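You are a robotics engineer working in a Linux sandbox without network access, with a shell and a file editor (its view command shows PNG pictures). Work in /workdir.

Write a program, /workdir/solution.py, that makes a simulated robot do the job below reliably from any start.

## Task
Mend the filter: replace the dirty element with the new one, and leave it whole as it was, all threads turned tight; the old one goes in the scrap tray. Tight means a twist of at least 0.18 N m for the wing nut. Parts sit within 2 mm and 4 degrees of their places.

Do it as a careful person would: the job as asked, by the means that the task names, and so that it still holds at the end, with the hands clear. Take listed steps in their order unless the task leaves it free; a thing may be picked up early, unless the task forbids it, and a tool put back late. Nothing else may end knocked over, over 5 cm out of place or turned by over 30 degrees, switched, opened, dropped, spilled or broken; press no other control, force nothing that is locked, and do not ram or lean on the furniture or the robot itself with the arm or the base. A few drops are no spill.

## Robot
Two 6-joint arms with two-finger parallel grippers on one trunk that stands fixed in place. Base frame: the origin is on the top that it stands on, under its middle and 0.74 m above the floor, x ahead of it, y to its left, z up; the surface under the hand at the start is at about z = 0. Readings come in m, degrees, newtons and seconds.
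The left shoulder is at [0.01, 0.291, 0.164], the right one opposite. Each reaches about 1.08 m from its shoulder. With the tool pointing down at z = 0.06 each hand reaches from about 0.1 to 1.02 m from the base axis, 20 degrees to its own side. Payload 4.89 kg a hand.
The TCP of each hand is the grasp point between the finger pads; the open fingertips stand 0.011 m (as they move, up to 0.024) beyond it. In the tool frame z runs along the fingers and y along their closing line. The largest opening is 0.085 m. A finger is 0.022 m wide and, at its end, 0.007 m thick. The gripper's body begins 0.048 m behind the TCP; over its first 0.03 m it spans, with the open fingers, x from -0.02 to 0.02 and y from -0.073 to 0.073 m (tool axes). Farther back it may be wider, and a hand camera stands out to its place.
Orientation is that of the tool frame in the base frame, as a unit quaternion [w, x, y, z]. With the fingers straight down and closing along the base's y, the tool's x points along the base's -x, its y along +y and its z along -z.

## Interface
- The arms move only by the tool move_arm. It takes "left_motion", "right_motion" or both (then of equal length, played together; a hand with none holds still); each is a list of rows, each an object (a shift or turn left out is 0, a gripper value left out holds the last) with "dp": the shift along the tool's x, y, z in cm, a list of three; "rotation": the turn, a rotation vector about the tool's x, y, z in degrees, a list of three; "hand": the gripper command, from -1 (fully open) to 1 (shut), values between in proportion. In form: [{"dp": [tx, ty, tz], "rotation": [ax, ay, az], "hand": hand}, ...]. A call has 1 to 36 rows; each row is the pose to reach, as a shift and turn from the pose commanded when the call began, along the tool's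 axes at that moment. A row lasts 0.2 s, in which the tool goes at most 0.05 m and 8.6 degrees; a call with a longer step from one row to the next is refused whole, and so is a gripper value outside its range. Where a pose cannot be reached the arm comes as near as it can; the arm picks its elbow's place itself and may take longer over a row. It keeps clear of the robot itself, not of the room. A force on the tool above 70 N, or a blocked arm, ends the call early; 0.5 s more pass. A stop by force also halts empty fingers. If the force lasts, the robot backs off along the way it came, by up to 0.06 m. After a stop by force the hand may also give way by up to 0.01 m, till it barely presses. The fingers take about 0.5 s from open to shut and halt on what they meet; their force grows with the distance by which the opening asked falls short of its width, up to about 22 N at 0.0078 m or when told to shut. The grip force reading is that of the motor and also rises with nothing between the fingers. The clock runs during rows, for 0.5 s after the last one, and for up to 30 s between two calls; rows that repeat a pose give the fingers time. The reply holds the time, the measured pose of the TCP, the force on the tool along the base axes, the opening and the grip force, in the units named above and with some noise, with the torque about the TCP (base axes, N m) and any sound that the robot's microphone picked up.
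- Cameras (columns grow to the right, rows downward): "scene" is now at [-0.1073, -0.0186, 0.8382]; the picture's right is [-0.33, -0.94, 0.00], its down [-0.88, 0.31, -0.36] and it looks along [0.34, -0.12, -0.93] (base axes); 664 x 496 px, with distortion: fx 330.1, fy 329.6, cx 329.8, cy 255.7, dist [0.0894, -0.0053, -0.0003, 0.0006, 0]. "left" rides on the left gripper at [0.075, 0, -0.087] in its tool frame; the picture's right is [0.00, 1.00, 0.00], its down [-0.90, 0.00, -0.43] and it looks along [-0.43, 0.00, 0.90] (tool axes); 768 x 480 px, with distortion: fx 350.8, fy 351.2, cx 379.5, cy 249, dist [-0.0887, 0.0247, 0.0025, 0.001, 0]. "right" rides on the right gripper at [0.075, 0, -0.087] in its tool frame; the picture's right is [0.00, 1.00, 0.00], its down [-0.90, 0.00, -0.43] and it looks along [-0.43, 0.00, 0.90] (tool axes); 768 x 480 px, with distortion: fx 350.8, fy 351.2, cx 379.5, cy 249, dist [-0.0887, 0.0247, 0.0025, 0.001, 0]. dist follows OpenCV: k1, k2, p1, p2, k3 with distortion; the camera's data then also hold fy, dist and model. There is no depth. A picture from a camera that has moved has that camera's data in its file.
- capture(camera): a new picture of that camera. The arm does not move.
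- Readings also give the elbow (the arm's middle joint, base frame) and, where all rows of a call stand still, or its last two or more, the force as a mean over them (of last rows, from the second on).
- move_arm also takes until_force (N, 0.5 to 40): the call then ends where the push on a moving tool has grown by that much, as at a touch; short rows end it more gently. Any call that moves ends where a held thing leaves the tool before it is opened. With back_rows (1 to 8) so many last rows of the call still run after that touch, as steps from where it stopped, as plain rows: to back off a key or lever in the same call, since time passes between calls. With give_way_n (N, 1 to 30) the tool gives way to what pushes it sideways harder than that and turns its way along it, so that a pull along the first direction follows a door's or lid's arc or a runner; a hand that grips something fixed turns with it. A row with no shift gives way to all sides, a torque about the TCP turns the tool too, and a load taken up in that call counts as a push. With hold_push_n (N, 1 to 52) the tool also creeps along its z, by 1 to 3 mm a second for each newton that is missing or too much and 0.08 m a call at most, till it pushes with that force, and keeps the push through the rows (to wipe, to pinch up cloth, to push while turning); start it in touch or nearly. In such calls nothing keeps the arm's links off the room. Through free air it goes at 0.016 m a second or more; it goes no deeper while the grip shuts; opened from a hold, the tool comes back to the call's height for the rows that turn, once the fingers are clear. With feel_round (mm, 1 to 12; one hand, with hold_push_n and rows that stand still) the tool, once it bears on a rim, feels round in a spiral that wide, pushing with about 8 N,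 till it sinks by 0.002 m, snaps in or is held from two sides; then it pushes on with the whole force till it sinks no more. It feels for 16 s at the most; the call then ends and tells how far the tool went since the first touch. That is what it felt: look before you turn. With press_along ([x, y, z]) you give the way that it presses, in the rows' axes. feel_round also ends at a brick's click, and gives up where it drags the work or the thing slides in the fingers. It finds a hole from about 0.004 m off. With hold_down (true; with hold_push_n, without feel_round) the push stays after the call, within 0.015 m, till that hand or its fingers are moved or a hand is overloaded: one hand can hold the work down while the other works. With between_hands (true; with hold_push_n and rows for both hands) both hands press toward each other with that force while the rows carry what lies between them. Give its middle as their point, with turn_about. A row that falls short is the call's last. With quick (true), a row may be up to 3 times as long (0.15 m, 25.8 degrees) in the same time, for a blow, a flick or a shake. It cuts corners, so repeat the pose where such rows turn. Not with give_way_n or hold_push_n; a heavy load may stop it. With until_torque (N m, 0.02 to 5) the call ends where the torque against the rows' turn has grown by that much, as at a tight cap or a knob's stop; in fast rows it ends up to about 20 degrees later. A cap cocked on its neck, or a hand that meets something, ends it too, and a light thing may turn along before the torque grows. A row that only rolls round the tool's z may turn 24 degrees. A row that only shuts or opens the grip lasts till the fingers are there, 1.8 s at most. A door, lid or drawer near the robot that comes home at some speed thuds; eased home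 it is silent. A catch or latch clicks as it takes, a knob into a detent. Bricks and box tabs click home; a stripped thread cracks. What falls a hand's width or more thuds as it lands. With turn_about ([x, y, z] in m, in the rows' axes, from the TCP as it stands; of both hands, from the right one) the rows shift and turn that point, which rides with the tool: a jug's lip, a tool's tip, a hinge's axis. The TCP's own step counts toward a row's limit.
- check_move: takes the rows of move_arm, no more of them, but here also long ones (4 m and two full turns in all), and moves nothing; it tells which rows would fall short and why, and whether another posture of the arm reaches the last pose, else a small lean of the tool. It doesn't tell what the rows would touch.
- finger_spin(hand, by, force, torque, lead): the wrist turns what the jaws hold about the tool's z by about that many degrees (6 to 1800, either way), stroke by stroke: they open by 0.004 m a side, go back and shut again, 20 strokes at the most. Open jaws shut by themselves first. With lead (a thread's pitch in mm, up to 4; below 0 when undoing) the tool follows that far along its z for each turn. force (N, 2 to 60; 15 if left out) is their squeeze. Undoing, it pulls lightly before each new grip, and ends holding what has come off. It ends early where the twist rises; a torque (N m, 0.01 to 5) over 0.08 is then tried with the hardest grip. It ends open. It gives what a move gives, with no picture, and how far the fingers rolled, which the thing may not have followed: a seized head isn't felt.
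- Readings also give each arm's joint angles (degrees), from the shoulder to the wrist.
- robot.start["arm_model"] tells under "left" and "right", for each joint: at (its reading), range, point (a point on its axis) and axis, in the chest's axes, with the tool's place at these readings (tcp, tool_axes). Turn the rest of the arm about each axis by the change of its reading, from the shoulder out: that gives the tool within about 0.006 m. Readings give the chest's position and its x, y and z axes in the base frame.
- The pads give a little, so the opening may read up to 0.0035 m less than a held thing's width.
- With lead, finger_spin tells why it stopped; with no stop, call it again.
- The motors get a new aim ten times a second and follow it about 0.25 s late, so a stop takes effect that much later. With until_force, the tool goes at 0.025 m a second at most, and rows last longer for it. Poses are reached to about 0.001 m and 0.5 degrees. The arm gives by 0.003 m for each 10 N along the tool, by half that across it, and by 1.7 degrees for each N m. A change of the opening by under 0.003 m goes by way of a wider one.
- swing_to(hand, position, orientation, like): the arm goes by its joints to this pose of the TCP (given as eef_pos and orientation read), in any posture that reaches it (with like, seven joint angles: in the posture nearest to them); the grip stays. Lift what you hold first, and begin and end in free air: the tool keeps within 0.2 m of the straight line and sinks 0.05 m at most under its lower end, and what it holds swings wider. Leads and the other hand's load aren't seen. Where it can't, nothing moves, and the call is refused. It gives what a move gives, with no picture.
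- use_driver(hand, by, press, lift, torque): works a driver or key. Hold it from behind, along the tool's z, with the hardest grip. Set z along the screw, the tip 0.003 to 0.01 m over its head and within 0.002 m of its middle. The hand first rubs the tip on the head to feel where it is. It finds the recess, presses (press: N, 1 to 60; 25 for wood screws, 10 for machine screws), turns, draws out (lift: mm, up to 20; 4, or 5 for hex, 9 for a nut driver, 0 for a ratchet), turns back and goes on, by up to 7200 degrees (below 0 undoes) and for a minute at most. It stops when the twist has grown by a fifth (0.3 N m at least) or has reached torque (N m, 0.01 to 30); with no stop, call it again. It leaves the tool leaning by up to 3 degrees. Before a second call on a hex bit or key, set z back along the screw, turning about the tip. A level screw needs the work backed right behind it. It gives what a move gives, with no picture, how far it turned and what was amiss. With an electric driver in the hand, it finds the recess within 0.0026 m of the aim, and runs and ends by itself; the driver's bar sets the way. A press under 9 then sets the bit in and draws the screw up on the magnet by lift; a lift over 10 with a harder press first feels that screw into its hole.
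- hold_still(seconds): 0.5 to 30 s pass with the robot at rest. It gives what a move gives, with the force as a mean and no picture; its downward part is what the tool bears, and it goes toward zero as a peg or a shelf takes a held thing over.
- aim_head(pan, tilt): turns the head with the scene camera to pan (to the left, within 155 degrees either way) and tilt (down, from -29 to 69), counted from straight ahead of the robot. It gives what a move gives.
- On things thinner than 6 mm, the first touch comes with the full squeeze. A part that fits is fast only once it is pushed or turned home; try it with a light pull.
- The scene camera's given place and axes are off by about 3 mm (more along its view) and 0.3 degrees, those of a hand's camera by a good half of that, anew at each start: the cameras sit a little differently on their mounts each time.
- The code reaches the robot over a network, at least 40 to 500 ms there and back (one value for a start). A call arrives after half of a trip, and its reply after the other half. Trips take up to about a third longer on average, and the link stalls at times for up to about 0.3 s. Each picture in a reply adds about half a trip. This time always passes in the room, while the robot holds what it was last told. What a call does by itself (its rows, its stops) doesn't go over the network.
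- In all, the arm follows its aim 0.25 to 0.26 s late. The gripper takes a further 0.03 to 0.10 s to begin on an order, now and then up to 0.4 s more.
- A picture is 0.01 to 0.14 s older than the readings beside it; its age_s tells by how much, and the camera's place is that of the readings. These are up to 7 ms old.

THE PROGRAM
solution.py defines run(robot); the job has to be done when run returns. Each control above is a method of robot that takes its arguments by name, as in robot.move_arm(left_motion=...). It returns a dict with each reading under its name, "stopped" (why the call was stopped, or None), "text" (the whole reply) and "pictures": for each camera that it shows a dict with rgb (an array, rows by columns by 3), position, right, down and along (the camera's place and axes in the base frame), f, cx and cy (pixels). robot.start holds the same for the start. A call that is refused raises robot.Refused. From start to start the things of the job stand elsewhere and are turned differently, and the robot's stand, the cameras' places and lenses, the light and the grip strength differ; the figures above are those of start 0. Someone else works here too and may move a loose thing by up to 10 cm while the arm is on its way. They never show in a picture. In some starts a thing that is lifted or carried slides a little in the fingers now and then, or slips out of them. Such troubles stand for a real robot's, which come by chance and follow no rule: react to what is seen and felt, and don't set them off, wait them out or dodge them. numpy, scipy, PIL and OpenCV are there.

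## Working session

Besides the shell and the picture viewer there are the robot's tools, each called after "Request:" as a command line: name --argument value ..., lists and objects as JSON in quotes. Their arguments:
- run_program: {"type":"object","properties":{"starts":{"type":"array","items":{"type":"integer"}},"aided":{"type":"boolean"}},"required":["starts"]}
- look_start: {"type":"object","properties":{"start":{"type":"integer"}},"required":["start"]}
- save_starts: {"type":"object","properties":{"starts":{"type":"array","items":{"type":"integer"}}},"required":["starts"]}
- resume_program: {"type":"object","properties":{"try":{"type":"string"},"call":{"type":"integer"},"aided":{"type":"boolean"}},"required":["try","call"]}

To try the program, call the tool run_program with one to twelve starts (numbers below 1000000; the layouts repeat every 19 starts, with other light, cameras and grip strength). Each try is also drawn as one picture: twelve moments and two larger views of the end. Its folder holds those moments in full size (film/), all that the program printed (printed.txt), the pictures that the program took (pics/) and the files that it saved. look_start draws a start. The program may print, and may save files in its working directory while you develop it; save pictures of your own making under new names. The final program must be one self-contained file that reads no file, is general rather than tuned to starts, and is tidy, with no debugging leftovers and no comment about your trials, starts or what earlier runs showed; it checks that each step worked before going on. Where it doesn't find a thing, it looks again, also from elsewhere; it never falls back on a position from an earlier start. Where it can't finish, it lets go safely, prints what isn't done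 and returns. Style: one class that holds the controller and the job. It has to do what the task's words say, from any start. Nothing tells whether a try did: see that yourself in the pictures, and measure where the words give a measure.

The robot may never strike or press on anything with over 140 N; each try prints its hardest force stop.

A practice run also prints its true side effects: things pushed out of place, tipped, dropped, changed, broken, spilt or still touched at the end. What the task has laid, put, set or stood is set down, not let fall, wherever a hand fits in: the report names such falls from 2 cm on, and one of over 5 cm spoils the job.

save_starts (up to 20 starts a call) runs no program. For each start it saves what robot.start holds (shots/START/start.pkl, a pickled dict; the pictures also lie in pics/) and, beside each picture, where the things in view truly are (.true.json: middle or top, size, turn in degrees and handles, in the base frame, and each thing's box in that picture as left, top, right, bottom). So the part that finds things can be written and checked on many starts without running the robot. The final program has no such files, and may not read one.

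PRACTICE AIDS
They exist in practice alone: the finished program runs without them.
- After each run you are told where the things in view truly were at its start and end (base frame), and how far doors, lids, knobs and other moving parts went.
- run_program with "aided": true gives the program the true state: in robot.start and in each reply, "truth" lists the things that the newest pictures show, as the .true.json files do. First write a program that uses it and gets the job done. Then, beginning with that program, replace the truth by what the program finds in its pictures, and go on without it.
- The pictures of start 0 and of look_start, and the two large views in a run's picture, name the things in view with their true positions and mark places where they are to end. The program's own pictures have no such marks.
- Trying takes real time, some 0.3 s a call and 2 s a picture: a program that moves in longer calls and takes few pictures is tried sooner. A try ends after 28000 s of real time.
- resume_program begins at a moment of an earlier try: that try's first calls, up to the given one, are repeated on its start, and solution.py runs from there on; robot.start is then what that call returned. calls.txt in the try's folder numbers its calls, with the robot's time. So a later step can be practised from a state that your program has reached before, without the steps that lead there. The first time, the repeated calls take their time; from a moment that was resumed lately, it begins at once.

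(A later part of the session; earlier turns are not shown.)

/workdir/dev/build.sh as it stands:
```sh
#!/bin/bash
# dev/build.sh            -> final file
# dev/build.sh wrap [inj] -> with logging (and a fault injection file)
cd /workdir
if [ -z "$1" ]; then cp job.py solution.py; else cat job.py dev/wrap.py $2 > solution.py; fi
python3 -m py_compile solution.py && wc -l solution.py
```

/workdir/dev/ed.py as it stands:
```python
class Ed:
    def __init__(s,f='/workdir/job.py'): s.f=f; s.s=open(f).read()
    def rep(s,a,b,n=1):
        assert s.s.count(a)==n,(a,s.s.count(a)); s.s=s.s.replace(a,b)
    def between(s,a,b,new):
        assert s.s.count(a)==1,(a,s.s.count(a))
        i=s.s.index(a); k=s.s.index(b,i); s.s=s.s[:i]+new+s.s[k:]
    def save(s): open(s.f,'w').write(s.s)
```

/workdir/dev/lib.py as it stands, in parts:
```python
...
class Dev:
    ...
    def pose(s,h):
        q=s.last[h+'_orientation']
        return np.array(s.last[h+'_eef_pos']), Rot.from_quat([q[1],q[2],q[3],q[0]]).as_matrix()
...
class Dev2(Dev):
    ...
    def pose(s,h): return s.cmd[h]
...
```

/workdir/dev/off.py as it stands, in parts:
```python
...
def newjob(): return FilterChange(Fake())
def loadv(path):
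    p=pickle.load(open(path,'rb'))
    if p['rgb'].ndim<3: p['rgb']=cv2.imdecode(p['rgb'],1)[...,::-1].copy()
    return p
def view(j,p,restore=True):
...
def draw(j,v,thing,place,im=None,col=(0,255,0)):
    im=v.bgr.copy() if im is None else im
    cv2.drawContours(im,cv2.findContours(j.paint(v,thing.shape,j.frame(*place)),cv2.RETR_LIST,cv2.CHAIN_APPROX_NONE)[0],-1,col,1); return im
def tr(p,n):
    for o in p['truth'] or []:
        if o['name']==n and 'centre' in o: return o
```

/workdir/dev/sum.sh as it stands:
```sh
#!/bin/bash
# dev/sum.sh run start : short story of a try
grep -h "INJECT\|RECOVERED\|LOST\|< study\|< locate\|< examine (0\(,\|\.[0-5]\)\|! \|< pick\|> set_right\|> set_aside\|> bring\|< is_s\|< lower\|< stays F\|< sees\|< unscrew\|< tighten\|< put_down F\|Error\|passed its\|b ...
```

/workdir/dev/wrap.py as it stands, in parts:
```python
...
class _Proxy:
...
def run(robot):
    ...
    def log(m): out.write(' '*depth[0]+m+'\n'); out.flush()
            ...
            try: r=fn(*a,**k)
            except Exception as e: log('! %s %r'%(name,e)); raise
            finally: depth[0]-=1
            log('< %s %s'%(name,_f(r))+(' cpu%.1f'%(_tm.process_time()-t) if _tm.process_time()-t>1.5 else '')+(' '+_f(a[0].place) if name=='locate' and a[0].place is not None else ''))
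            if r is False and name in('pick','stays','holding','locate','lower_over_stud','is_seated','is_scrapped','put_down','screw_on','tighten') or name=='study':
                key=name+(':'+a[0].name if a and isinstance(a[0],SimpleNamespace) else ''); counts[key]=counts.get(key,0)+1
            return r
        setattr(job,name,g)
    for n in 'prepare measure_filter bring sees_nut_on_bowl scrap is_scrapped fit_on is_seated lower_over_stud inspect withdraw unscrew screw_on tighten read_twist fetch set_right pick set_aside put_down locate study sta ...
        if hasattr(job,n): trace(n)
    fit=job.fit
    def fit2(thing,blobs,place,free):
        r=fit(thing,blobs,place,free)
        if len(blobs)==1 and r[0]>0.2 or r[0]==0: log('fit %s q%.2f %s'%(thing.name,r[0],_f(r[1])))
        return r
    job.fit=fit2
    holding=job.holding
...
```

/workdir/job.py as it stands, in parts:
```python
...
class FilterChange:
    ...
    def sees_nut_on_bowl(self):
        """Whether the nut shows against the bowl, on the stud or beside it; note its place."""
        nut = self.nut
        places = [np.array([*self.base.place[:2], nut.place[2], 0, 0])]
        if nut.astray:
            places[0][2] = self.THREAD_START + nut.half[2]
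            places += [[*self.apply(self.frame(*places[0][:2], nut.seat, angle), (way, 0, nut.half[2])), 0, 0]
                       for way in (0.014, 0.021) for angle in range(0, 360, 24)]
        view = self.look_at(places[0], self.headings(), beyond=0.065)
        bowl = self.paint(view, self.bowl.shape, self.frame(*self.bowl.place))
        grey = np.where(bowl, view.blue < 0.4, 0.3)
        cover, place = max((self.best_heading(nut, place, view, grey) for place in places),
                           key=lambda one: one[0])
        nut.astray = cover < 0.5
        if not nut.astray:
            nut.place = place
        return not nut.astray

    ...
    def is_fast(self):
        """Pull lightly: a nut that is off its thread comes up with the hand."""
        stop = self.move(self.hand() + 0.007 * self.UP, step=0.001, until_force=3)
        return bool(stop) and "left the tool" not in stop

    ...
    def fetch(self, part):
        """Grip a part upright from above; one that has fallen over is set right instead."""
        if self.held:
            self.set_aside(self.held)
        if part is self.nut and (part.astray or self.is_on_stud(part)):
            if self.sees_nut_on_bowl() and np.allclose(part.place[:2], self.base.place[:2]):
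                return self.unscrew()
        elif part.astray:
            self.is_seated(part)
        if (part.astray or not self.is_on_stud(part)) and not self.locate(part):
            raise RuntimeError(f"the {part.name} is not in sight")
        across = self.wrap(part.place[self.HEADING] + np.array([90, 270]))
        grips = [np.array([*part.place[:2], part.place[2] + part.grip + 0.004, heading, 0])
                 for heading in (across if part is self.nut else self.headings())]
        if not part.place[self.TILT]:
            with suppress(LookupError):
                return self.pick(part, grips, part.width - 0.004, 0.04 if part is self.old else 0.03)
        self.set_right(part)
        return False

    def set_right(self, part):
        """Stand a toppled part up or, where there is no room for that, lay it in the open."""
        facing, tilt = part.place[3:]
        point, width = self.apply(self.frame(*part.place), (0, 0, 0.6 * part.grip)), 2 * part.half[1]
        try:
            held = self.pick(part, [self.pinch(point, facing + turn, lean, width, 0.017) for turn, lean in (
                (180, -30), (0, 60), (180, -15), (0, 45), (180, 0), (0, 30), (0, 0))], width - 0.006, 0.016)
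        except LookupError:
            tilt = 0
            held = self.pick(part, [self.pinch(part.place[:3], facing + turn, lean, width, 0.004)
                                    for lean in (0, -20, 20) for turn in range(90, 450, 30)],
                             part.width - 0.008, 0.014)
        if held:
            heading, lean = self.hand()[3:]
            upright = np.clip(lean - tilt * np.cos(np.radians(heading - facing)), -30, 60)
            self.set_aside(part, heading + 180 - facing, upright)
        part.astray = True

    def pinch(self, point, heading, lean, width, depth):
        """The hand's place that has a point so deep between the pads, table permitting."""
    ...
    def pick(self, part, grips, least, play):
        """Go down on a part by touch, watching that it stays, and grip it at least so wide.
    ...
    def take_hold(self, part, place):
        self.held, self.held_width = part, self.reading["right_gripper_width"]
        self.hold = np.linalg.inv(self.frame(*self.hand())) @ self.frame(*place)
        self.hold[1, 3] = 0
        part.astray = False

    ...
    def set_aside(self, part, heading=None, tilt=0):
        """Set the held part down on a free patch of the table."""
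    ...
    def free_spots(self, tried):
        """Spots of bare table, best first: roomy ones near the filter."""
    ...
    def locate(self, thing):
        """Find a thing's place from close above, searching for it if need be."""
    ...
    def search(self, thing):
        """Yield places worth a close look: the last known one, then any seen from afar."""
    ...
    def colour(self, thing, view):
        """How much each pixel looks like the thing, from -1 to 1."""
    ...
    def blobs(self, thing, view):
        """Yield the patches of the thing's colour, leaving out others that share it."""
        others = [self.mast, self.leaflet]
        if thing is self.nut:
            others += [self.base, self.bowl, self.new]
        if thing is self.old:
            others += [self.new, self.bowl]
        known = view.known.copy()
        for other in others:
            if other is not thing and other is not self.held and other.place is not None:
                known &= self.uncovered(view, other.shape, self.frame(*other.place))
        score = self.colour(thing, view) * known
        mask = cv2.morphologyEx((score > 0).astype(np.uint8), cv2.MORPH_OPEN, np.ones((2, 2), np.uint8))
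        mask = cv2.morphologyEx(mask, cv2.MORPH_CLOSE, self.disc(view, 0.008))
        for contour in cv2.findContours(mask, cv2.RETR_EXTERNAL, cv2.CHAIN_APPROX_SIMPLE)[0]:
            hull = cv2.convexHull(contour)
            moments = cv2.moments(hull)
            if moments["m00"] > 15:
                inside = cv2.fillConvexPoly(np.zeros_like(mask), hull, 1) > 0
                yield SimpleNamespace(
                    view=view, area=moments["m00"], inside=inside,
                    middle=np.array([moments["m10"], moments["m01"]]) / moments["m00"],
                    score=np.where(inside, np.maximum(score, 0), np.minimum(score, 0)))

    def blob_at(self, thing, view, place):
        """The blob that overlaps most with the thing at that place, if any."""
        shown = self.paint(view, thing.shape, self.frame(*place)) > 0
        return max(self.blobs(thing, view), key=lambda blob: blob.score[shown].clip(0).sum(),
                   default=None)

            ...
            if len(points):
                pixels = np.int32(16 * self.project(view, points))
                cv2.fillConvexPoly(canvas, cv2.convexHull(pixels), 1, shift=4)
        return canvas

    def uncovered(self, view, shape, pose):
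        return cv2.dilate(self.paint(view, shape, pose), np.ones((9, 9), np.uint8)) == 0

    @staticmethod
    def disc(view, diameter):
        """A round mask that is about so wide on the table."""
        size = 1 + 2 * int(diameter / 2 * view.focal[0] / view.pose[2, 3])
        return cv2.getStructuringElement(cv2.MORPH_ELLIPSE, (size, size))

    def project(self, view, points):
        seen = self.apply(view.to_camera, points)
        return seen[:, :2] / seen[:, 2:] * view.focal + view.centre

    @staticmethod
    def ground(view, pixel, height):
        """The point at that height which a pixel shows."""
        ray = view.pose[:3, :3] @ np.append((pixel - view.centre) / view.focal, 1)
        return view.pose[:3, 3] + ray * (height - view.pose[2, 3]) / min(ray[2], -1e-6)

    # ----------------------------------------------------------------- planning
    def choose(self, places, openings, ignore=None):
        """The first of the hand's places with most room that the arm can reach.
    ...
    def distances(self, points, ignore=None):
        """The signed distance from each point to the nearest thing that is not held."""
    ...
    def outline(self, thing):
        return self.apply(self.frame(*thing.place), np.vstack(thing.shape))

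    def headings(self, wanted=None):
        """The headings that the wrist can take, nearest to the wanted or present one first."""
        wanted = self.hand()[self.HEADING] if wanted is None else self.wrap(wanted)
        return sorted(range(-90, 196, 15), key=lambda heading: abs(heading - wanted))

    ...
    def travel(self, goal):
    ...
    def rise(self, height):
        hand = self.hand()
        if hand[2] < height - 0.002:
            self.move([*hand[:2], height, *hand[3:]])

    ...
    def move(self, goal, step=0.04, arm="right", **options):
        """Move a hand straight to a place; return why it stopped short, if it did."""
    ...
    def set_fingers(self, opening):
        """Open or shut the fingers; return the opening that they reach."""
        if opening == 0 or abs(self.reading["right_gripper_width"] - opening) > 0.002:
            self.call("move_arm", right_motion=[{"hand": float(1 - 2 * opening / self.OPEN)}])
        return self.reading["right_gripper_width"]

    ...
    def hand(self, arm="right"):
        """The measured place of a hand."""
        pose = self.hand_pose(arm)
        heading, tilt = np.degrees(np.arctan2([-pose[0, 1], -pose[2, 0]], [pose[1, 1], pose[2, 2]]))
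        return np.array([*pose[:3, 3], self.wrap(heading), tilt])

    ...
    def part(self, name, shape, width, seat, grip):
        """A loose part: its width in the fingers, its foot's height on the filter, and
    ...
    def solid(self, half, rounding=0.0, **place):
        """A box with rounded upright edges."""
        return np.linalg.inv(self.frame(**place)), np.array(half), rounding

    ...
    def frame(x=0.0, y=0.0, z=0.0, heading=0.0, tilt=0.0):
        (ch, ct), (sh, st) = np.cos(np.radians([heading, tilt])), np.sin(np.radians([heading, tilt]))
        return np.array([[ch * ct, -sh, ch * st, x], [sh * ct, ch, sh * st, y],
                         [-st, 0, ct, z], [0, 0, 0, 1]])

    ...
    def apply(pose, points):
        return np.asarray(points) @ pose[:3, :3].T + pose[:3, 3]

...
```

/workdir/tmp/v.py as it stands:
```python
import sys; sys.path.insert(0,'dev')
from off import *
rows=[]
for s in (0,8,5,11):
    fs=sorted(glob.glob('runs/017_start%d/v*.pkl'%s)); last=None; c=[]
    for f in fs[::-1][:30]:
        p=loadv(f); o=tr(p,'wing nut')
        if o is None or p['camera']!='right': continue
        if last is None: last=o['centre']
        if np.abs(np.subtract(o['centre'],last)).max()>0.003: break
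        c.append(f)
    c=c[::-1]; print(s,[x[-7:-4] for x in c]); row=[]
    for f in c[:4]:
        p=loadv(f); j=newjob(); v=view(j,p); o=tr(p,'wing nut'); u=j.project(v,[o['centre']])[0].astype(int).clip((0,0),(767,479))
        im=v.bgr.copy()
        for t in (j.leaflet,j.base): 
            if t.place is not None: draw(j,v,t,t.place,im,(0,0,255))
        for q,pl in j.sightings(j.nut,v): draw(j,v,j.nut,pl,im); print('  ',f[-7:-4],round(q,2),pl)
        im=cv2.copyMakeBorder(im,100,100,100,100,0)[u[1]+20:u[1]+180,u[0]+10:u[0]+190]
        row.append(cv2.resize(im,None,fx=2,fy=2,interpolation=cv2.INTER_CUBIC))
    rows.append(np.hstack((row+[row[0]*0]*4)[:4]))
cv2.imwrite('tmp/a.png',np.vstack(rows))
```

View /workdir/tmp/a.png

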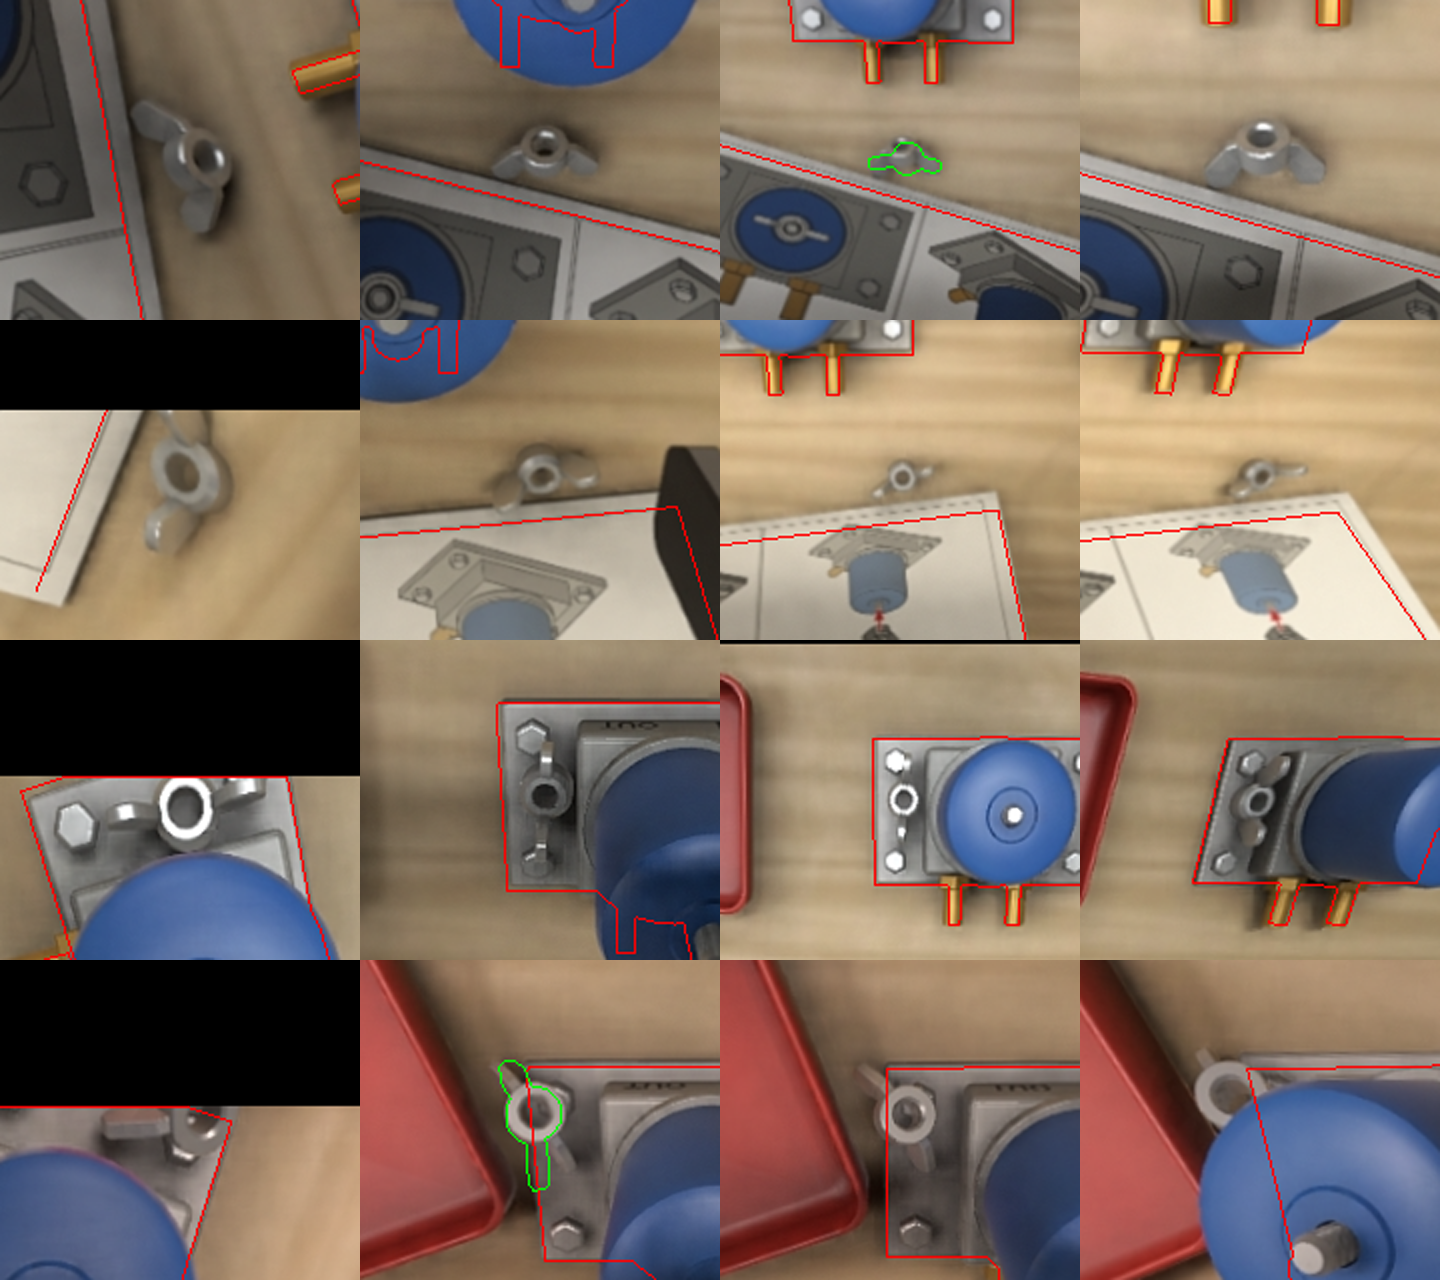

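```bash
cd /workdir && cat > tmp/p.py <<'E'
import sys; sys.path.insert(0,'dev')
from ed import Ed
e=Ed()
e.rep("nut.astray = cover < 0.5","nut.astray = cover < 0.4")
e.between('''        known = view.known.copy()
''','''        mask = cv2.morphologyEx((score''','''        score, hidden = self.colour(thing, view), np.zeros_like(view.known)
        for other in others:
            if other is not thing and other is not self.held and other.place is not None:
                hidden |= ~self.uncovered(view, other.shape, self.frame(*other.place))
        if thing is self.nut:
            hidden |= self.broad(view, hidden | (score > 0), 0.03)
        score = score * (view.known & ~hidden)
''')
e.rep('''    @staticmethod
    def disc(view, diameter):''','''    @staticmethod
    def broad(view, mask, diameter):
        """The part of a mask that discs of this size on the table can cover, and its seam."""
        radius = diameter / 2 * view.focal[0] / view.pose[2, 3]
        core = cv2.distanceTransform(np.uint8(mask), cv2.DIST_L2, 5) > radius
        return cv2.distanceTransform(np.uint8(~core), cv2.DIST_L2, 5) < radius + 3

    @staticmethod
    def disc(view, diameter):''')
e.rep('''and not self.locate(part):
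            raise RuntimeError(f"the {part.name} is not in sight")
''','''and not self.locate(part):
            if part is self.nut and self.feel_for_nut():
                return False
            raise RuntimeError(f"the {part.name} is not in sight")
''')
e.rep('''    def set_right(self, part):''','''    def feel_for_nut(self):
        """Grip along each end of the base plate, where the nut does not show, and clear it."""
        for end in (0.049, -0.049):
            point = self.apply(self.frame(*self.base.place), (0, end, 0.014))
            self.nut.place, self.doubted = np.array([*point, self.base.place[3] + 90, 0]), point[:2]
            grips = [self.pinch(point, self.base.place[3] + turn, lean, 0, 0.004)
                     for lean in (0, -10, 10) for turn in (90, 270)]
            with suppress(LookupError):
                if self.pick(self.nut, grips, 0.003, self.OPEN):
                    self.set_aside(self.nut)
                    self.nut.astray = True
                    return True
        return False

    def set_right(self, part):''')
e.save()
E
python3 tmp/p.py; python3 tmp/v.py; sed -i 's/ fetch set_right / fetch feel_for_nut set_right /' dev/wrap.py;  sed -i 's/INJECT\\|/INJECT\\|feel_for\\|/' dev/sum.sh; dev/build.sh wrap dev/inj_loop.py
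```

```text
0 ['047', '048', '049', '050', '051', '052', '053', '054', '055', '056', '058', '060', '062']
   047 0.89 [ 0.2842 -0.0031  0.0112  3.8918  0.    ]
   047 0.49 [   0.3589    0.3434    0.0112 -211.228     0.    ]
   048 0.84 [ 0.2841 -0.0053  0.0112 11.4366  0.    ]
   049 0.82 [ 0.285  -0.0021  0.0112 -1.4753  0.    ]
   050 0.82 [   0.2849   -0.0026    0.0112 -179.4051    0.    ]
8 ['032', '033', '034', '035', '036', '037', '038', '039', '040']
   032 0.76 [ 0.2946  0.053   0.0112 32.4409  0.    ]
   033 0.82 [ 0.2962  0.0558  0.0112 28.2972  0.    ]
   034 0.92 [ 0.2923  0.0534  0.0112 28.6196  0.    ]
   035 0.71 [  0.2987   0.0563   0.0112 -72.8224   0.    ]
5 ['048', '049', '050', '051', '052', '053', '054']
11 ['028', '029', '030', '031', '032', '033', '034', '035', '036', '037', '038', '039', '040', '041', '042', '043', '044', '045', '046']
   031 0.68 [ 0.2181 -0.0173  0.0112 75.1382  0.    ]
1130 solution.py
```

Request:
run_program --starts '[0,5,8,11,17,18]' --aided true

```text
start 0: the program ran to its end; ended at 573 s after 336 calls; force stops 0; side effects: none; picture: runs/018_start0/film.png
truly, at the start (base frame, m): new element middle [0.136, 0.101, 0.023], turned 9.0 degrees; filter bowl middle [0.185, 0.0, 0.06], turned -90.0 degrees; wing nut middle [0.185, 0.0, 0.101], turned -90.0 degrees; scrap tray top [0.109, -0.164, 0.004], turned -56.0 degrees; leaflet middle [0.42, 0.047, 0.133], turned -107.0 degrees
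truly, at the end (base frame, m): new element middle [0.136, 0.101, 0.023], turned 9.0 degrees; filter bowl middle [0.185, 0.0, 0.06], turned -90.0 degrees; wing nut middle [0.043, -0.057, 0.007], turned -114.0 degrees; scrap tray top [0.109, -0.164, 0.004], turned -56.0 degrees; scrap tray middle [0.109, -0.164, 0.013], turned -56.0 degrees
3 3 FAIL the hand has no room to reach in
{'LOST:wing nut': 3, 'study:wing nut': 7, 'put_down': 1, 'stays:wing nut': 1, 'pick:wing nut': 1} pics 42

start 5: the program ran to its end; ended at 845 s after 519 calls; force stops 0; side effects: none; picture: runs/018_start5/film.png
truly, at the start (base frame, m): new element middle [0.324, 0.066, 0.023], turned 80.0 degrees; filter bowl middle [0.185, 0.1, 0.06], turned -90.0 degrees; wing nut middle [0.185, 0.1, 0.101], turned -90.0 degrees; scrap tray top [0.176, -0.089, 0.004], turned -95.0 degrees; leaflet middle [0.518, 0.017, 0.133], turned -78.0 degrees
truly, at the end (base frame, m): new element middle [0.324, 0.066, 0.023], turned 80.0 degrees; filter bowl middle [0.185, 0.1, 0.06], turned -90.0 degrees; wing nut middle [0.29, 0.21, 0.011], turned -165.0 degrees; scrap tray top [0.176, -0.09, 0.004], turned -94.0 degrees; leaflet middle [0.518, 0.017, 0.133], turned -78.0 degrees
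2 1 3 3 3 {'LOST:wing nut': 5, 'study:wing nut': 12, 'pick:wing nut': 1} pics 73

start 8: the program ran to its end; ended at 737 s after 533 calls; force stops 1, the hardest at 70 N; side effects: none; picture: runs/018_start8/film.png
truly, at the start (base frame, m): new element middle [0.208, 0.178, 0.023], turned 62.0 degrees; filter bowl middle [0.185, 0.0, 0.06], turned -90.0 degrees; wing nut middle [0.185, 0.0, 0.101], turned -90.0 degrees; scrap tray top [0.139, -0.153, 0.004], turned -101.0 degrees; leaflet middle [0.42, -0.086, 0.133], turned -83.0 degrees
truly, at the end (base frame, m): new element middle [0.208, 0.178, 0.023], turned 62.0 degrees; filter bowl middle [0.185, -0.001, 0.06], turned -90.0 degrees; wing nut middle [0.322, 0.211, 0.011], turned -165.0 degrees; scrap tray top [0.139, -0.153, 0.004], turned -101.0 degrees; leaflet middle [0.421, -0.085, 0.133], turned -83.0 degrees
2 1 2 7 2 {'LOST:wing nut': 5, 'study:wing nut': 11, 'stays:wing nut': 2, 'pick:wing nut': 5} pics 58

start 11: the program ran to its end; ended at 637 s after 431 calls; force stops 0; side effects: none; picture: runs/018_start11/film.png
truly, at the start (base frame, m): new element middle [0.268, 0.182, 0.023], turned -146.0 degrees; filter bowl middle [0.235, 0.05, 0.06], turned -90.0 degrees; wing nut middle [0.235, 0.05, 0.101], turned -90.0 degrees; scrap tray top [0.218, -0.092, 0.004], turned -70.0 degrees; leaflet middle [0.533, 0.157, 0.133], turned -91.0 degrees; scrap tray middle [0.218, -0.092, 0.013], turned -70.0 degrees
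truly, at the end (base frame, m): new element middle [0.268, 0.182, 0.023], turned -146.0 degrees; filter bowl middle [0.235, 0.05, 0.06], turned -90.0 degrees; wing nut middle [0.14, 0.186, 0.007], turned 180.0 degrees; scrap tray top [0.218, -0.092, 0.004], turned -70.0 degrees
2 FAIL the wing nut could not be put in its place
{'study:wing nut': 11, 'LOST:wing nut': 2, 'stays:wing nut': 2, 'pick:wing nut': 2} pics 58

start 17: the program ran to its end; ended at 444 s after 243 calls; force stops 0; side effects: none; picture: runs/018_start17/film.png
truly, at the start (base frame, m): new element middle [0.202, 0.169, 0.023], turned 21.0 degrees; filter bowl middle [0.235, 0.05, 0.06], turned -90.0 degrees; wing nut middle [0.235, 0.05, 0.101], turned -90.0 degrees; scrap tray top [0.308, -0.146, 0.004], turned -95.0 degrees; leaflet middle [0.525, -0.09, 0.133], turned -102.0 degrees; scrap tray middle [0.308, -0.146, 0.013], turned -95.0 degrees
truly, at the end (base frame, m): new element middle [0.202, 0.169, 0.023], turned 21.0 degrees; filter bowl middle [0.235, 0.05, 0.06], turned -90.0 degrees; wing nut middle [0.087, 0.05, 0.007], turned -166.0 degrees; scrap tray top [0.308, -0.146, 0.004], turned -95.0 degrees
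FAIL the hand has no room to reach in
{'LOST:wing nut': 1, 'study:wing nut': 3, 'stays:wing nut': 1, 'pick:wing nut': 2} pics 22

start 18: the program ran to its end; ended at 335 s after 235 calls; force stops 0; side effects: none; picture: runs/018_start18/film.png
truly, at the start (base frame, m): new element middle [0.16, 0.172, 0.023], turned 46.0 degrees; filter bowl middle [0.185, 0.05, 0.06], turned -90.0 degrees; wing nut middle [0.185, 0.05, 0.101], turned -90.0 degrees; scrap tray top [0.202, -0.123, 0.004], turned -109.0 degrees; leaflet middle [0.452, 0.096, 0.133], turned -80.0 degrees
truly, at the end (base frame, m): new element middle [0.16, 0.172, 0.023], turned 46.0 degrees; filter bowl middle [0.185, 0.05, 0.06], turned -90.0 degrees; wing nut middle [0.187, 0.12, 0.011], turned -5.0 degrees; scrap tray top [0.202, -0.123, 0.004], turned -109.0 degrees; leaflet middle [0.452, 0.096, 0.133], turned -80.0 degrees
2 FAIL the hand has no room to reach in
{'LOST:wing nut': 2, 'study:wing nut': 4, 'pick:wing nut': 1} pics 27
```

```bash
cd /workdir && cat > dev/tail.sh <<'E'
#!/bin/bash
# dev/tail.sh run start n : story after the n-th last injection
f=/workdir/runs/$1_start$2/log.txt
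l=$(grep -n INJECT $f | tail -${3:-1} | head -1 | cut -d: -f1)
tail -n +$l $f | awk -v W="${4:-wing}" '/PIC/{if(match($0,W"\\[[^;]*;")){k=substr($0,RSTART,RLENGTH); if(k!=p) print "TRUE",k; p=k}; next} /RECOVERED/{print; exit} /< study|! pick|passed its|blocked|< stays F|feel_for|LOST|< put_down F|< locate F|< sees_nut_on_bowl T|> set_aside/{print} /\. #/{a=b; b=c; c=$0} /until_force.: 5/{d=$0} /< pick/{print "   pick:", substr(d,1,75), (d~/stopped/?"STOP":""); print "        ",substr(($0~/True/)?c:a,1,75), $3; d=""}' | tr -s ' ' | sed "s/LookupError.*/no room/; s/ move t[0-9.]*//" | cut -c1-110
E
chmod +x dev/tail.sh; for s in 17 18 11; do echo == $s; dev/tail.sh 018 $s | head -40; done; echo == 8;  dev/tail.sh 018 8 2; grep -B3 "passed its" runs/018_start8/log.txt | cut -c1-170
```

```text
== 17
 LOST wing nut
TRUE wing[0.103, 0.074, 0.007] y-46 t117;
 < study (0.7747,[0.1011 0.0749 0.0070 -131 117]) cpu2.1
 < stays False
 pick: . #183 [0.0966 0.0725 0.0230 229 0] w0.0584 f0 F[-0.7, -0.5 
 . #182 [0.0976 0.0707 0.0521 229 -0] w0.0584 f0 F[0.2, -0.1 False
 < study (0.8548,[0.1021 0.0736 0.0070 -138 117]) cpu2.0
 ! pick no room
 pick: . #216 [0.1035 0.0727 0.0244 -77 -0] w0.0506 f0 F[-0.1, -0. 
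 . #218 [0.1020 0.0737 0.0238 -78 0] w0.0000 f20 F[0.2, -0.9 False
TRUE wing[0.087, 0.05, 0.007] y-166 t117;
 < study (0.8683,[0.0858 0.0504 0.0070 103 117]) cpu4.0
 ! pick no room
 ! pick no room
COUNTS {'LOST:wing nut': 1, 'study:wing nut': 3, 'stays:wing nut': 1, 'pick:wing nut': 2}
== 18
 LOST wing nut
RECOVERED after 2
== 11
 LOST wing nut
RECOVERED after 2
== 8
 LOST wing nut
RECOVERED after 2
   . #215 move t298.1 [0.1785 -0.0073 0.1169 104 -0] w0.0233 f35 F[16.9, 4.4, -1.2] Tz-0.11   
  < pick True
 < fetch True cpu2.8
 . #216 move t299.1 [0.1787 -0.0078 0.1184 104 1] w0.0233 f0 F[-0.6, -0.1, 0.8] Tz-0.03  stopped in row 2 (right hand): the force on the tool passed its limit at 70 N (th
```

```bash
cd /workdir && sed -i 's|/RECOVERED/{print; exit}|/RECOVERED/{if(NR>12){print; exit}}|' dev/tail.sh; for s in 18 11; do echo == $s; dev/tail.sh 018 $s | head -36; done; echo == 8;  dev/tail.sh 018 8 2; echo; dev/tail.sh 018 8 5
```

```text
== 18
 LOST wing nut
TRUE wing[0.187, 0.12, 0.011] y-5 t0;
 < study (0.8953,[0.1864 0.1215 0.0112 85 0]) cpu2.1
 ! pick no room
 pick: . #219 [0.1867 0.1243 0.0309 85 30] w0.0584 f0 F[0.3, -1.2, STOP
 . #218 [0.1872 0.1256 0.0564 85 30] w0.0584 f0 F[-0.2, 0.5, False
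 < study (0.8844,[0.1871 0.1217 0.0112 86 0]) cpu2.1
 ! pick no room
 ! pick no room
 ! pick no room
COUNTS {'LOST:wing nut': 2, 'study:wing nut': 4, 'pick:wing nut': 1}
== 11
 LOST wing nut
TRUE wing[0.137, 0.053, 0.007] y-74 t117;
 < study (0.91,[0.1364 0.0530 0.0070 -162 117]) cpu2.5
 < stays False
 pick: . #215 [0.1306 0.0517 0.0227 198 0] w0.0585 f0 F[-0.2, 0.7, 
 . #213 [0.1304 0.0514 0.0520 198 0] w0.0585 f0 F[0.7, -0.2, False
 < study (0.8854,[0.1359 0.0525 0.0070 -164 117]) cpu2.2
 pick: . #240 [0.1300 0.0508 0.0218 196 -0] w0.0584 f0 F[0.2, 0.7, 
 . #241 [0.1298 0.0508 0.0222 196 -0] w0.0417 f39 F[-0.2, -1 True
 > set_aside wing nut 539.7 -30
TRUE wing[0.14, 0.184, 0.007] y-179 t117;
 < study (0.8947,[0.1385 0.1841 0.0070 90 117]) cpu2.2
 pick: . #270 [0.1383 0.1924 0.0237 90 30] w0.0584 f0 F[0.6, -0.1, 
 . #273 [0.1390 0.1929 0.0250 90 30] w0.0415 f38 F[0.0, 0.2, True
 > set_aside wing nut 179.8 -30
TRUE wing[0.139, 0.193, 0.007] y-179 t117;
 < study (0.8858,[0.1381 0.1924 0.0070 89 117]) cpu2.1
 pick: . #303 [0.1380 0.2007 0.0236 90 30] w0.0583 f0 F[0.1, -0.3, 
 . #307 [0.1378 0.2008 0.0249 90 30] w0.0417 f39 F[0.4, 0.0, True
 > set_aside wing nut 180.3 -30
TRUE wing[0.139, 0.192, 0.007] y-179 t117;
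 < study (0.893,[0.1385 0.1914 0.0070 90 117]) cpu2.4
 pick: . #336 [0.1377 0.2000 0.0250 90 30] w0.0584 f0 F[-1.0, -0.2 
 . #339 [0.1389 0.2000 0.0249 90 30] w0.0416 f39 F[-0.2, -0. True
 > set_aside wing nut 179.8 -30
TRUE wing[0.14, 0.193, 0.007] y-178 t117;
 < study (0.8919,[0.1393 0.1924 0.0070 90 117]) cpu2.4
 pick: . #368 [0.1389 0.2013 0.0251 91 30] w0.0585 f0 F[-0.4, -0.3 
 . #370 [0.1388 0.2013 0.0251 91 30] w0.0417 f39 F[0.1, 0.0, True
 > set_aside wing nut 180.3 -30
TRUE wing[0.139, 0.192, 0.007] y-174 t117;
 < study (0.8846,[0.1380 0.1923 0.0070 95 117]) cpu2.0
 < stays False
 pick: . #399 [0.1379 0.1983 0.0225 95 0] w0.0581 f0 F[-0.7, 0.7, 
 . #398 [0.1378 0.1979 0.0523 94 -0] w0.0581 f0 F[0.7, -0.4, False
 < study (0.8908,[0.1386 0.1923 0.0070 96 117])
== 8
 LOST wing nut
TRUE wing[0.292, -0.077, 0.007] y2 t117;
 < study (0.8513,[0.2913 -0.0784 0.0070 -88 117]) cpu2.1
 < stays False
 pick: 
 . #303 [0.2909 -0.0869 0.1459 91 -30] w0.0583 f0 F[0.3, -0. False
 < study (0.8562,[0.2915 -0.0785 0.0070 -88 117]) cpu1.8
 pick: . #328 [0.2910 -0.0852 0.0353 92 -30] w0.0584 f0 F[-0.3, 0. STOP
 . #327 [0.2922 -0.0873 0.0546 92 -30] w0.0584 f0 F[-0.2, -0 False
 < study (0.8453,[0.2918 -0.0783 0.0070 -89 117])
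 pick: . #349 [0.2931 -0.0845 0.0370 91 -15] w0.0584 f0 F[-1.2, 0. STOP
 . #348 [0.2922 -0.0836 0.0541 91 -15] w0.0584 f0 F[0.5, 0.5 False
 < study (0.8653,[0.2920 -0.0784 0.0070 -88 117]) cpu1.7
 pick: . #370 [0.2913 -0.0852 0.0330 92 0] w0.0584 f0 F[0.5, 0.6, STOP
 . #369 [0.2926 -0.0839 0.0516 92 0] w0.0584 f0 F[0.7, 0.4, False
 < study (0.8565,[0.2920 -0.0784 0.0070 -90 117]) cpu1.9
 ! pick no room
 pick: . #397 [0.2925 -0.0790 0.0249 30 -0] w0.0504 f0 F[-0.1, -0. 
 . #400 [0.2912 -0.0792 0.0244 30 0] w0.0152 f35 F[-0.4, -1. True
 > set_aside wing nut 299.8 0.3263
TRUE wing[0.319, 0.198, 0.009] y-97 t90;
 < study (0.8649,[0.3184 0.1976 0.0070 173 117]) cpu2.3
 pick: . #430 [0.3090 0.1996 0.0233 173 30] w0.0584 f0 F[-0.1, -0. 
 . #434 [0.3102 0.1982 0.0251 173 30] w0.0418 f35 F[0.0, -0. True
 > set_aside wing nut 180.1 -30
TRUE wing[0.313, 0.202, 0.011] y122 t0;
 < study (0.8701,[0.3134 0.2004 0.0112 33 0]) cpu1.9
 pick: . #465 [0.3131 0.2007 0.0254 123 -0] w0.0478 f0 F[-0.2, 0.6, 
 . #469 [0.3131 0.1997 0.0254 123 -0] w0.0179 f35 F[-0.3, 0.4 True
 LOST wing nut
RECOVERED after 7

 LOST wing nut
TRUE wing[0.199, 0.018, 0.101] y-50 t0;
 < sees_nut_on_bowl True cpu2.7
 ! pick no room
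 pick: . #150 [0.1994 0.0167 0.1113 228 -30] w0.0584 f0 F[-0.3, -0 
 . #152 [0.2005 0.0176 0.1115 228 -30] w0.0416 f35 F[0.5, 0. True
 > set_aside wing nut 360 -30
TRUE wing[0.138, 0.269, 0.011] y142 t0;
 < study (0.796,[0.1371 0.2684 0.0112 49 0])
 pick: . #192 [0.1360 0.2688 0.0263 139 0] w0.0483 f0 F[0.6, 0.7, - 
 . #195 [0.1370 0.2688 0.0262 139 -0] w0.0181 f34 F[0.0, -0.6 True
 LOST wing nut
RECOVERED after 2
```

```bash
cd /workdir && cat > tmp/v.py <<'E'
import sys,re; sys.path.insert(0,'dev')
from off import *
rows=[]
for d in sorted(glob.glob('runs/018_start*')):
    L=open(d+'/log.txt').read().split('\n')
    for i,l in enumerate(L):
        if '< stays False' in l:
            k=[x for x in L[i-4:i] if 'PIC' in x][-1]; n=int(re.search(r'PIC (\d+)',k).group(1))
            p=loadv(d+'/v%03d.pkl'%n); j=newjob(); v=view(j,p); im=draw(j,v,j.nut,j.nut.place)
            b=j.blob_at(j.nut,v,j.nut.place); print(d[5:],n,L[i-1].strip()[:60],j.nut.place,tr(p,'wing nut') and tr(p,'wing nut')['centre'])
            sc=cv2.applyColorMap(np.uint8((j.colour(j.nut,v)*v.known+1)*127),cv2.COLORMAP_JET)
            rows.append(np.vstack([im[140:480,230:540],sc[140:480,230:540]]))
cv2.imwrite('tmp/a.png',np.hstack(rows[:5]))
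for d in sorted(glob.glob('runs/013_start*'))+sorted(glob.glob('runs/018_start*')):
    p=loadv(d+'/v005.pkl'); o=tr(loadv(d+'/v001.pkl'),'leaflet'); e=p['places']['leaflet']
    h=np.radians(e[3]); dd=e[:2]-o['centre'][:2]
    print('%.0f %.0f %.1f'%(1000*(dd@[np.cos(h),np.sin(h)]),1000*(dd@[-np.sin(h),np.cos(h)]),(e[3]-o['yaw'])%180-90),end=' | ')
print(o)
E
python3 tmp/v.py
```

```text
018_start0 30 fit wing nut q0.00 [0.1249 0.0257 0.0112 114 0] [  0.1249   0.0257   0.0112 113.787    0.    ] [0.124, 0.025, 0.011]
018_start11 27 fit wing nut q0.30 [0.1368 0.0524 0.0070 -162 117] [   0.1364    0.053     0.007  -162.0123  117.    ] [0.137, 0.053, 0.007]
018_start11 55 fit wing nut q0.29 [0.1381 0.1916 0.0070 95 117] [  0.138    0.1923   0.007   94.5989 117.    ] [0.139, 0.192, 0.007]
018_start17 15 PIC 15 right new[0.202, 0.169, 0.023] y21 t0; filter[0.235,  [   0.1011    0.0749    0.007  -131.3839  117.    ] [0.103, 0.074, 0.007]
018_start8 27 PIC 27 right new[0.208, 0.178, 0.023] y62 t0; filter[0.185,  [  0.2913  -0.0784   0.007  -88.4277 117.    ] [0.292, -0.077, 0.007]
018_start8 55 fit wing nut q0.28 [0.1507 0.1242 0.0112 -81 0] [  0.148    0.124    0.0112 -81.1871   0.    ] [0.148, 0.125, 0.011]Traceback (most recent call last):
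  File "/workdir/tmp/v.py", line 16, in <module>
    h=np.radians(e[3]); dd=e[:2]-o['centre'][:2]
                                 ~^^^^^^^^^^
TypeError: 'NoneType' object is not subscriptable
```

View /workdir/tmp/a.png

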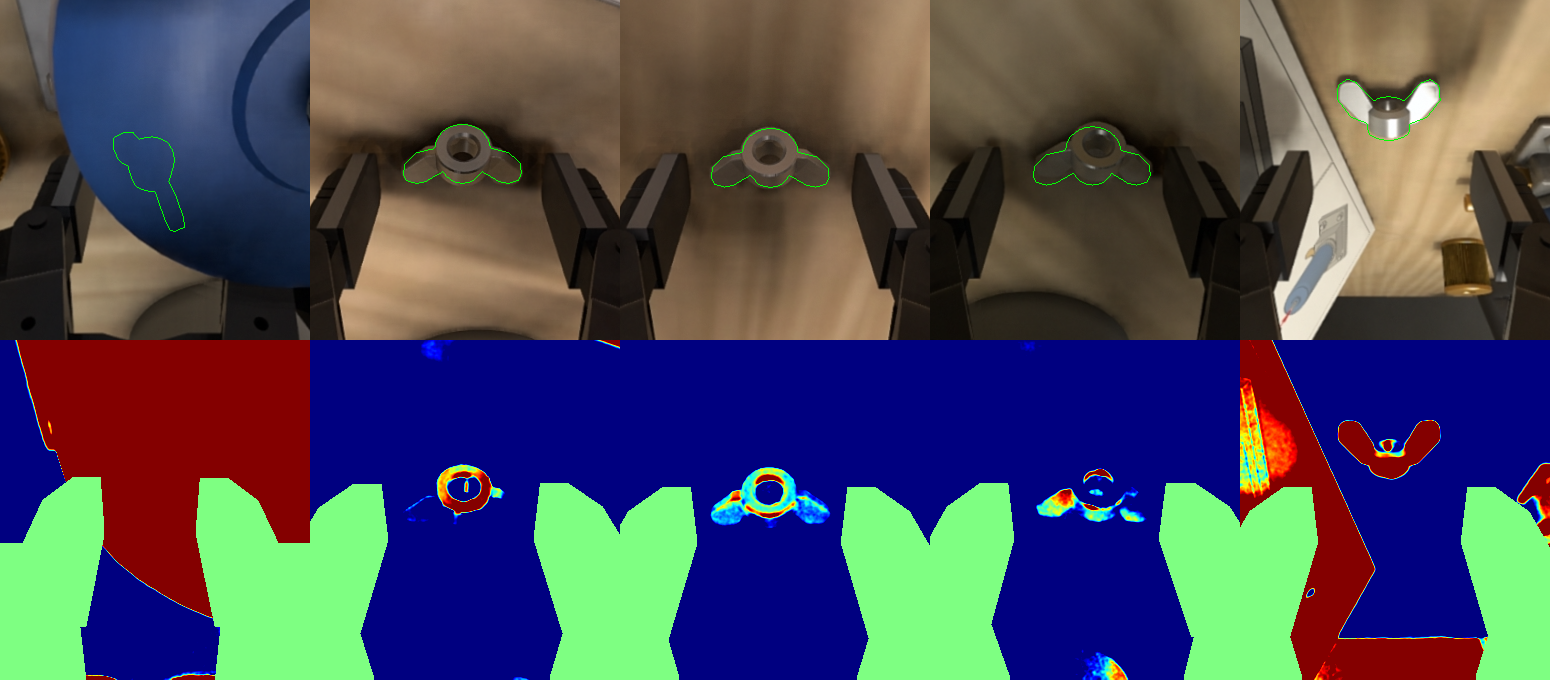

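```bash
cd /workdir && cat > tmp/v.py <<'E'
import sys,re; sys.path.insert(0,'dev')
from off import *
for d in sorted(glob.glob('runs/013_start*'))+sorted(glob.glob('runs/018_start*')):
    p=loadv(d+'/v005.pkl'); o=next((x for x in (tr(loadv(d+'/v%03d.pkl'%k),'leaflet') for k in range(1,7)) if x),None); e=p['places']['leaflet']
    if o is None or e is None: print(d,e is None,o is None); continue
    h=np.radians(e[3]); dd=e[:2]-o['centre'][:2]
    print('%.0f %.0f %.1f'%(1000*(dd@[np.cos(h),np.sin(h)]),1000*(dd@[-np.sin(h),np.cos(h)]),(e[3]-o['yaw'])%180-90),end=' | ')
print(o,e)
E
python3 tmp/v.py
```

```text
-18 1 -0.2 | -14 1 -0.5 | -20 4 0.5 | -18 7 0.1 | -21 -7 -0.3 | -21 -2 0.0 | -20 -1 -0.3 | -15 -2 -0.3 | -13 4 -0.8 | -14 -3 0.9 | -13 -4 -0.2 | -18 1 0.4 | -18 0 0.0 | -16 7 -0.5 | -23 -1 0.8 | -22 4 -0.4 | -21 1 0.8 | -10 1 0.3 | {'name': 'leaflet', 'centre': [0.42, -0.086, 0.133], 'size': [0.42, 0.193, 0.265], 'yaw': -83.0, 'tilt': 0, 'foot_top_z': [0.0, 0.265]} [ 0.4095 -0.0861  0.1324  7.3151  0.    ]
```

```bash
cd /workdir && cat > tmp/p.py <<'E'
import sys; sys.path.insert(0,'dev')
from ed import Ed
e=Ed()
e.rep("self.solid((0.03, 0.21, 0.15), x=0.027","self.solid((0.042, 0.217, 0.155), x=0.027")
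e.rep("TRIES = 8               #","TRIES = 12              #")
e.between('''    def set_right(self, part):''','''    def pinch(''','''    def set_right(self, part):
        """Stand a toppled part up or, where there is no room for that, get it into the open."""
        facing, width = part.place[self.HEADING], 2 * part.half[1]
        point = self.apply(self.frame(*part.place), (0, 0, 0.6 * part.grip))
        options = [([self.pinch(point, facing + turn, lean, width, 0.017) for turn, lean in ways],
                    width - 0.006, part.place[self.TILT])
                   for ways in ([(180, -30), (0, 60)], [(180, -15), (0, 45)], [(180, 0), (0, 30), (0, 0)])]
        options.append(([self.pinch(part.place[:3], facing + turn, lean, width, 0.004)
                         for lean in (0, -20, 20) for turn in range(90, 450, 30)], part.width - 0.008, 0))
        for grips, least, tilt in options:
            with suppress(LookupError):
                self.pick(part, grips, least, 0.016)
                break
        else:
            self.drag_out(part)
        if self.held:
            heading, lean = self.hand()[3:]
            upright = np.clip(lean - tilt * np.cos(np.radians(heading - facing)), -30, 60)
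            self.set_aside(part, heading + 180 - facing, upright, room=0.15)
        part.astray = True

    def drag_out(self, part):
        """Press the shut fingers on a part that has no room for a grip, and draw it clear."""
        top = np.array([*part.place[:2], self.outline(part)[:, 2].max() - 0.004])
        goal = self.choose([self.pinch(top, heading, lean, 0, 0) for lean in (0, -20, 20, 40)
                            for heading in self.headings()], 0, part)
        way = max((self.apply(self.frame(heading=angle), (0.05, 0, 0)) for angle in range(0, 360, 20)),
                  key=lambda way: self.distances(part.place[:3] + np.outer((0.2, 0.5, 1), way), part).sum())
        self.set_fingers(0)
        self.travel(goal + 0.015 * self.UP)
        self.move(goal - 0.01 * self.UP, step=0.003, until_force=4)
        self.move(self.hand(), hold_push_n=5)
        self.move(self.hand() + (*way, 0, 0), step=0.004, hold_push_n=5)
        self.rise(self.LOOK)
        part.place[:3] += way

''')
e.rep('''                    self.take_hold(part, part.place)
                    return True
''','''                    self.take_hold(part, part.place)
                    if not self.is_fast(25):
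                        return True
                    self.held = None
''')
e.rep('''    def is_fast(self):
        """Pull lightly: a nut that is off its thread comes up with the hand."""
        stop = self.move(self.hand() + 0.007 * self.UP, step=0.001, until_force=3)''','''    def is_fast(self, force=3):
        """Pull with so much force: a part that is loose comes up with the hand."""
        stop = self.move(self.hand() + 0.007 * self.UP, step=0.001, until_force=force)''')
e.rep('''    def set_aside(self, part, heading=None, tilt=0):
        """Set the held part down on a free patch of the table."""''','''    def set_aside(self, part, heading=None, tilt=0, room=0.08):
        """Set the held part down on a patch of the table with so much room around it."""''')
e.rep("self.free_spots(tried)","self.free_spots(tried, room)")
e.rep("def free_spots(self, tried):","def free_spots(self, tried, enough):")
e.rep("np.minimum(room, 0.08)","np.minimum(room, enough)")
e.save()
E
python3 tmp/p.py; sed -i 's/ feel_for_nut set_right / feel_for_nut drag_out set_right /' dev/wrap.py;  sed -i 's/INJECT\\|/INJECT\\|> drag\\|/' dev/sum.sh; sed -i 's/|feel_for|/|feel_for|> drag|/' dev/tail.sh; dev/build.sh wrap dev/inj_loop.py
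```

```text
1150 solution.py
```

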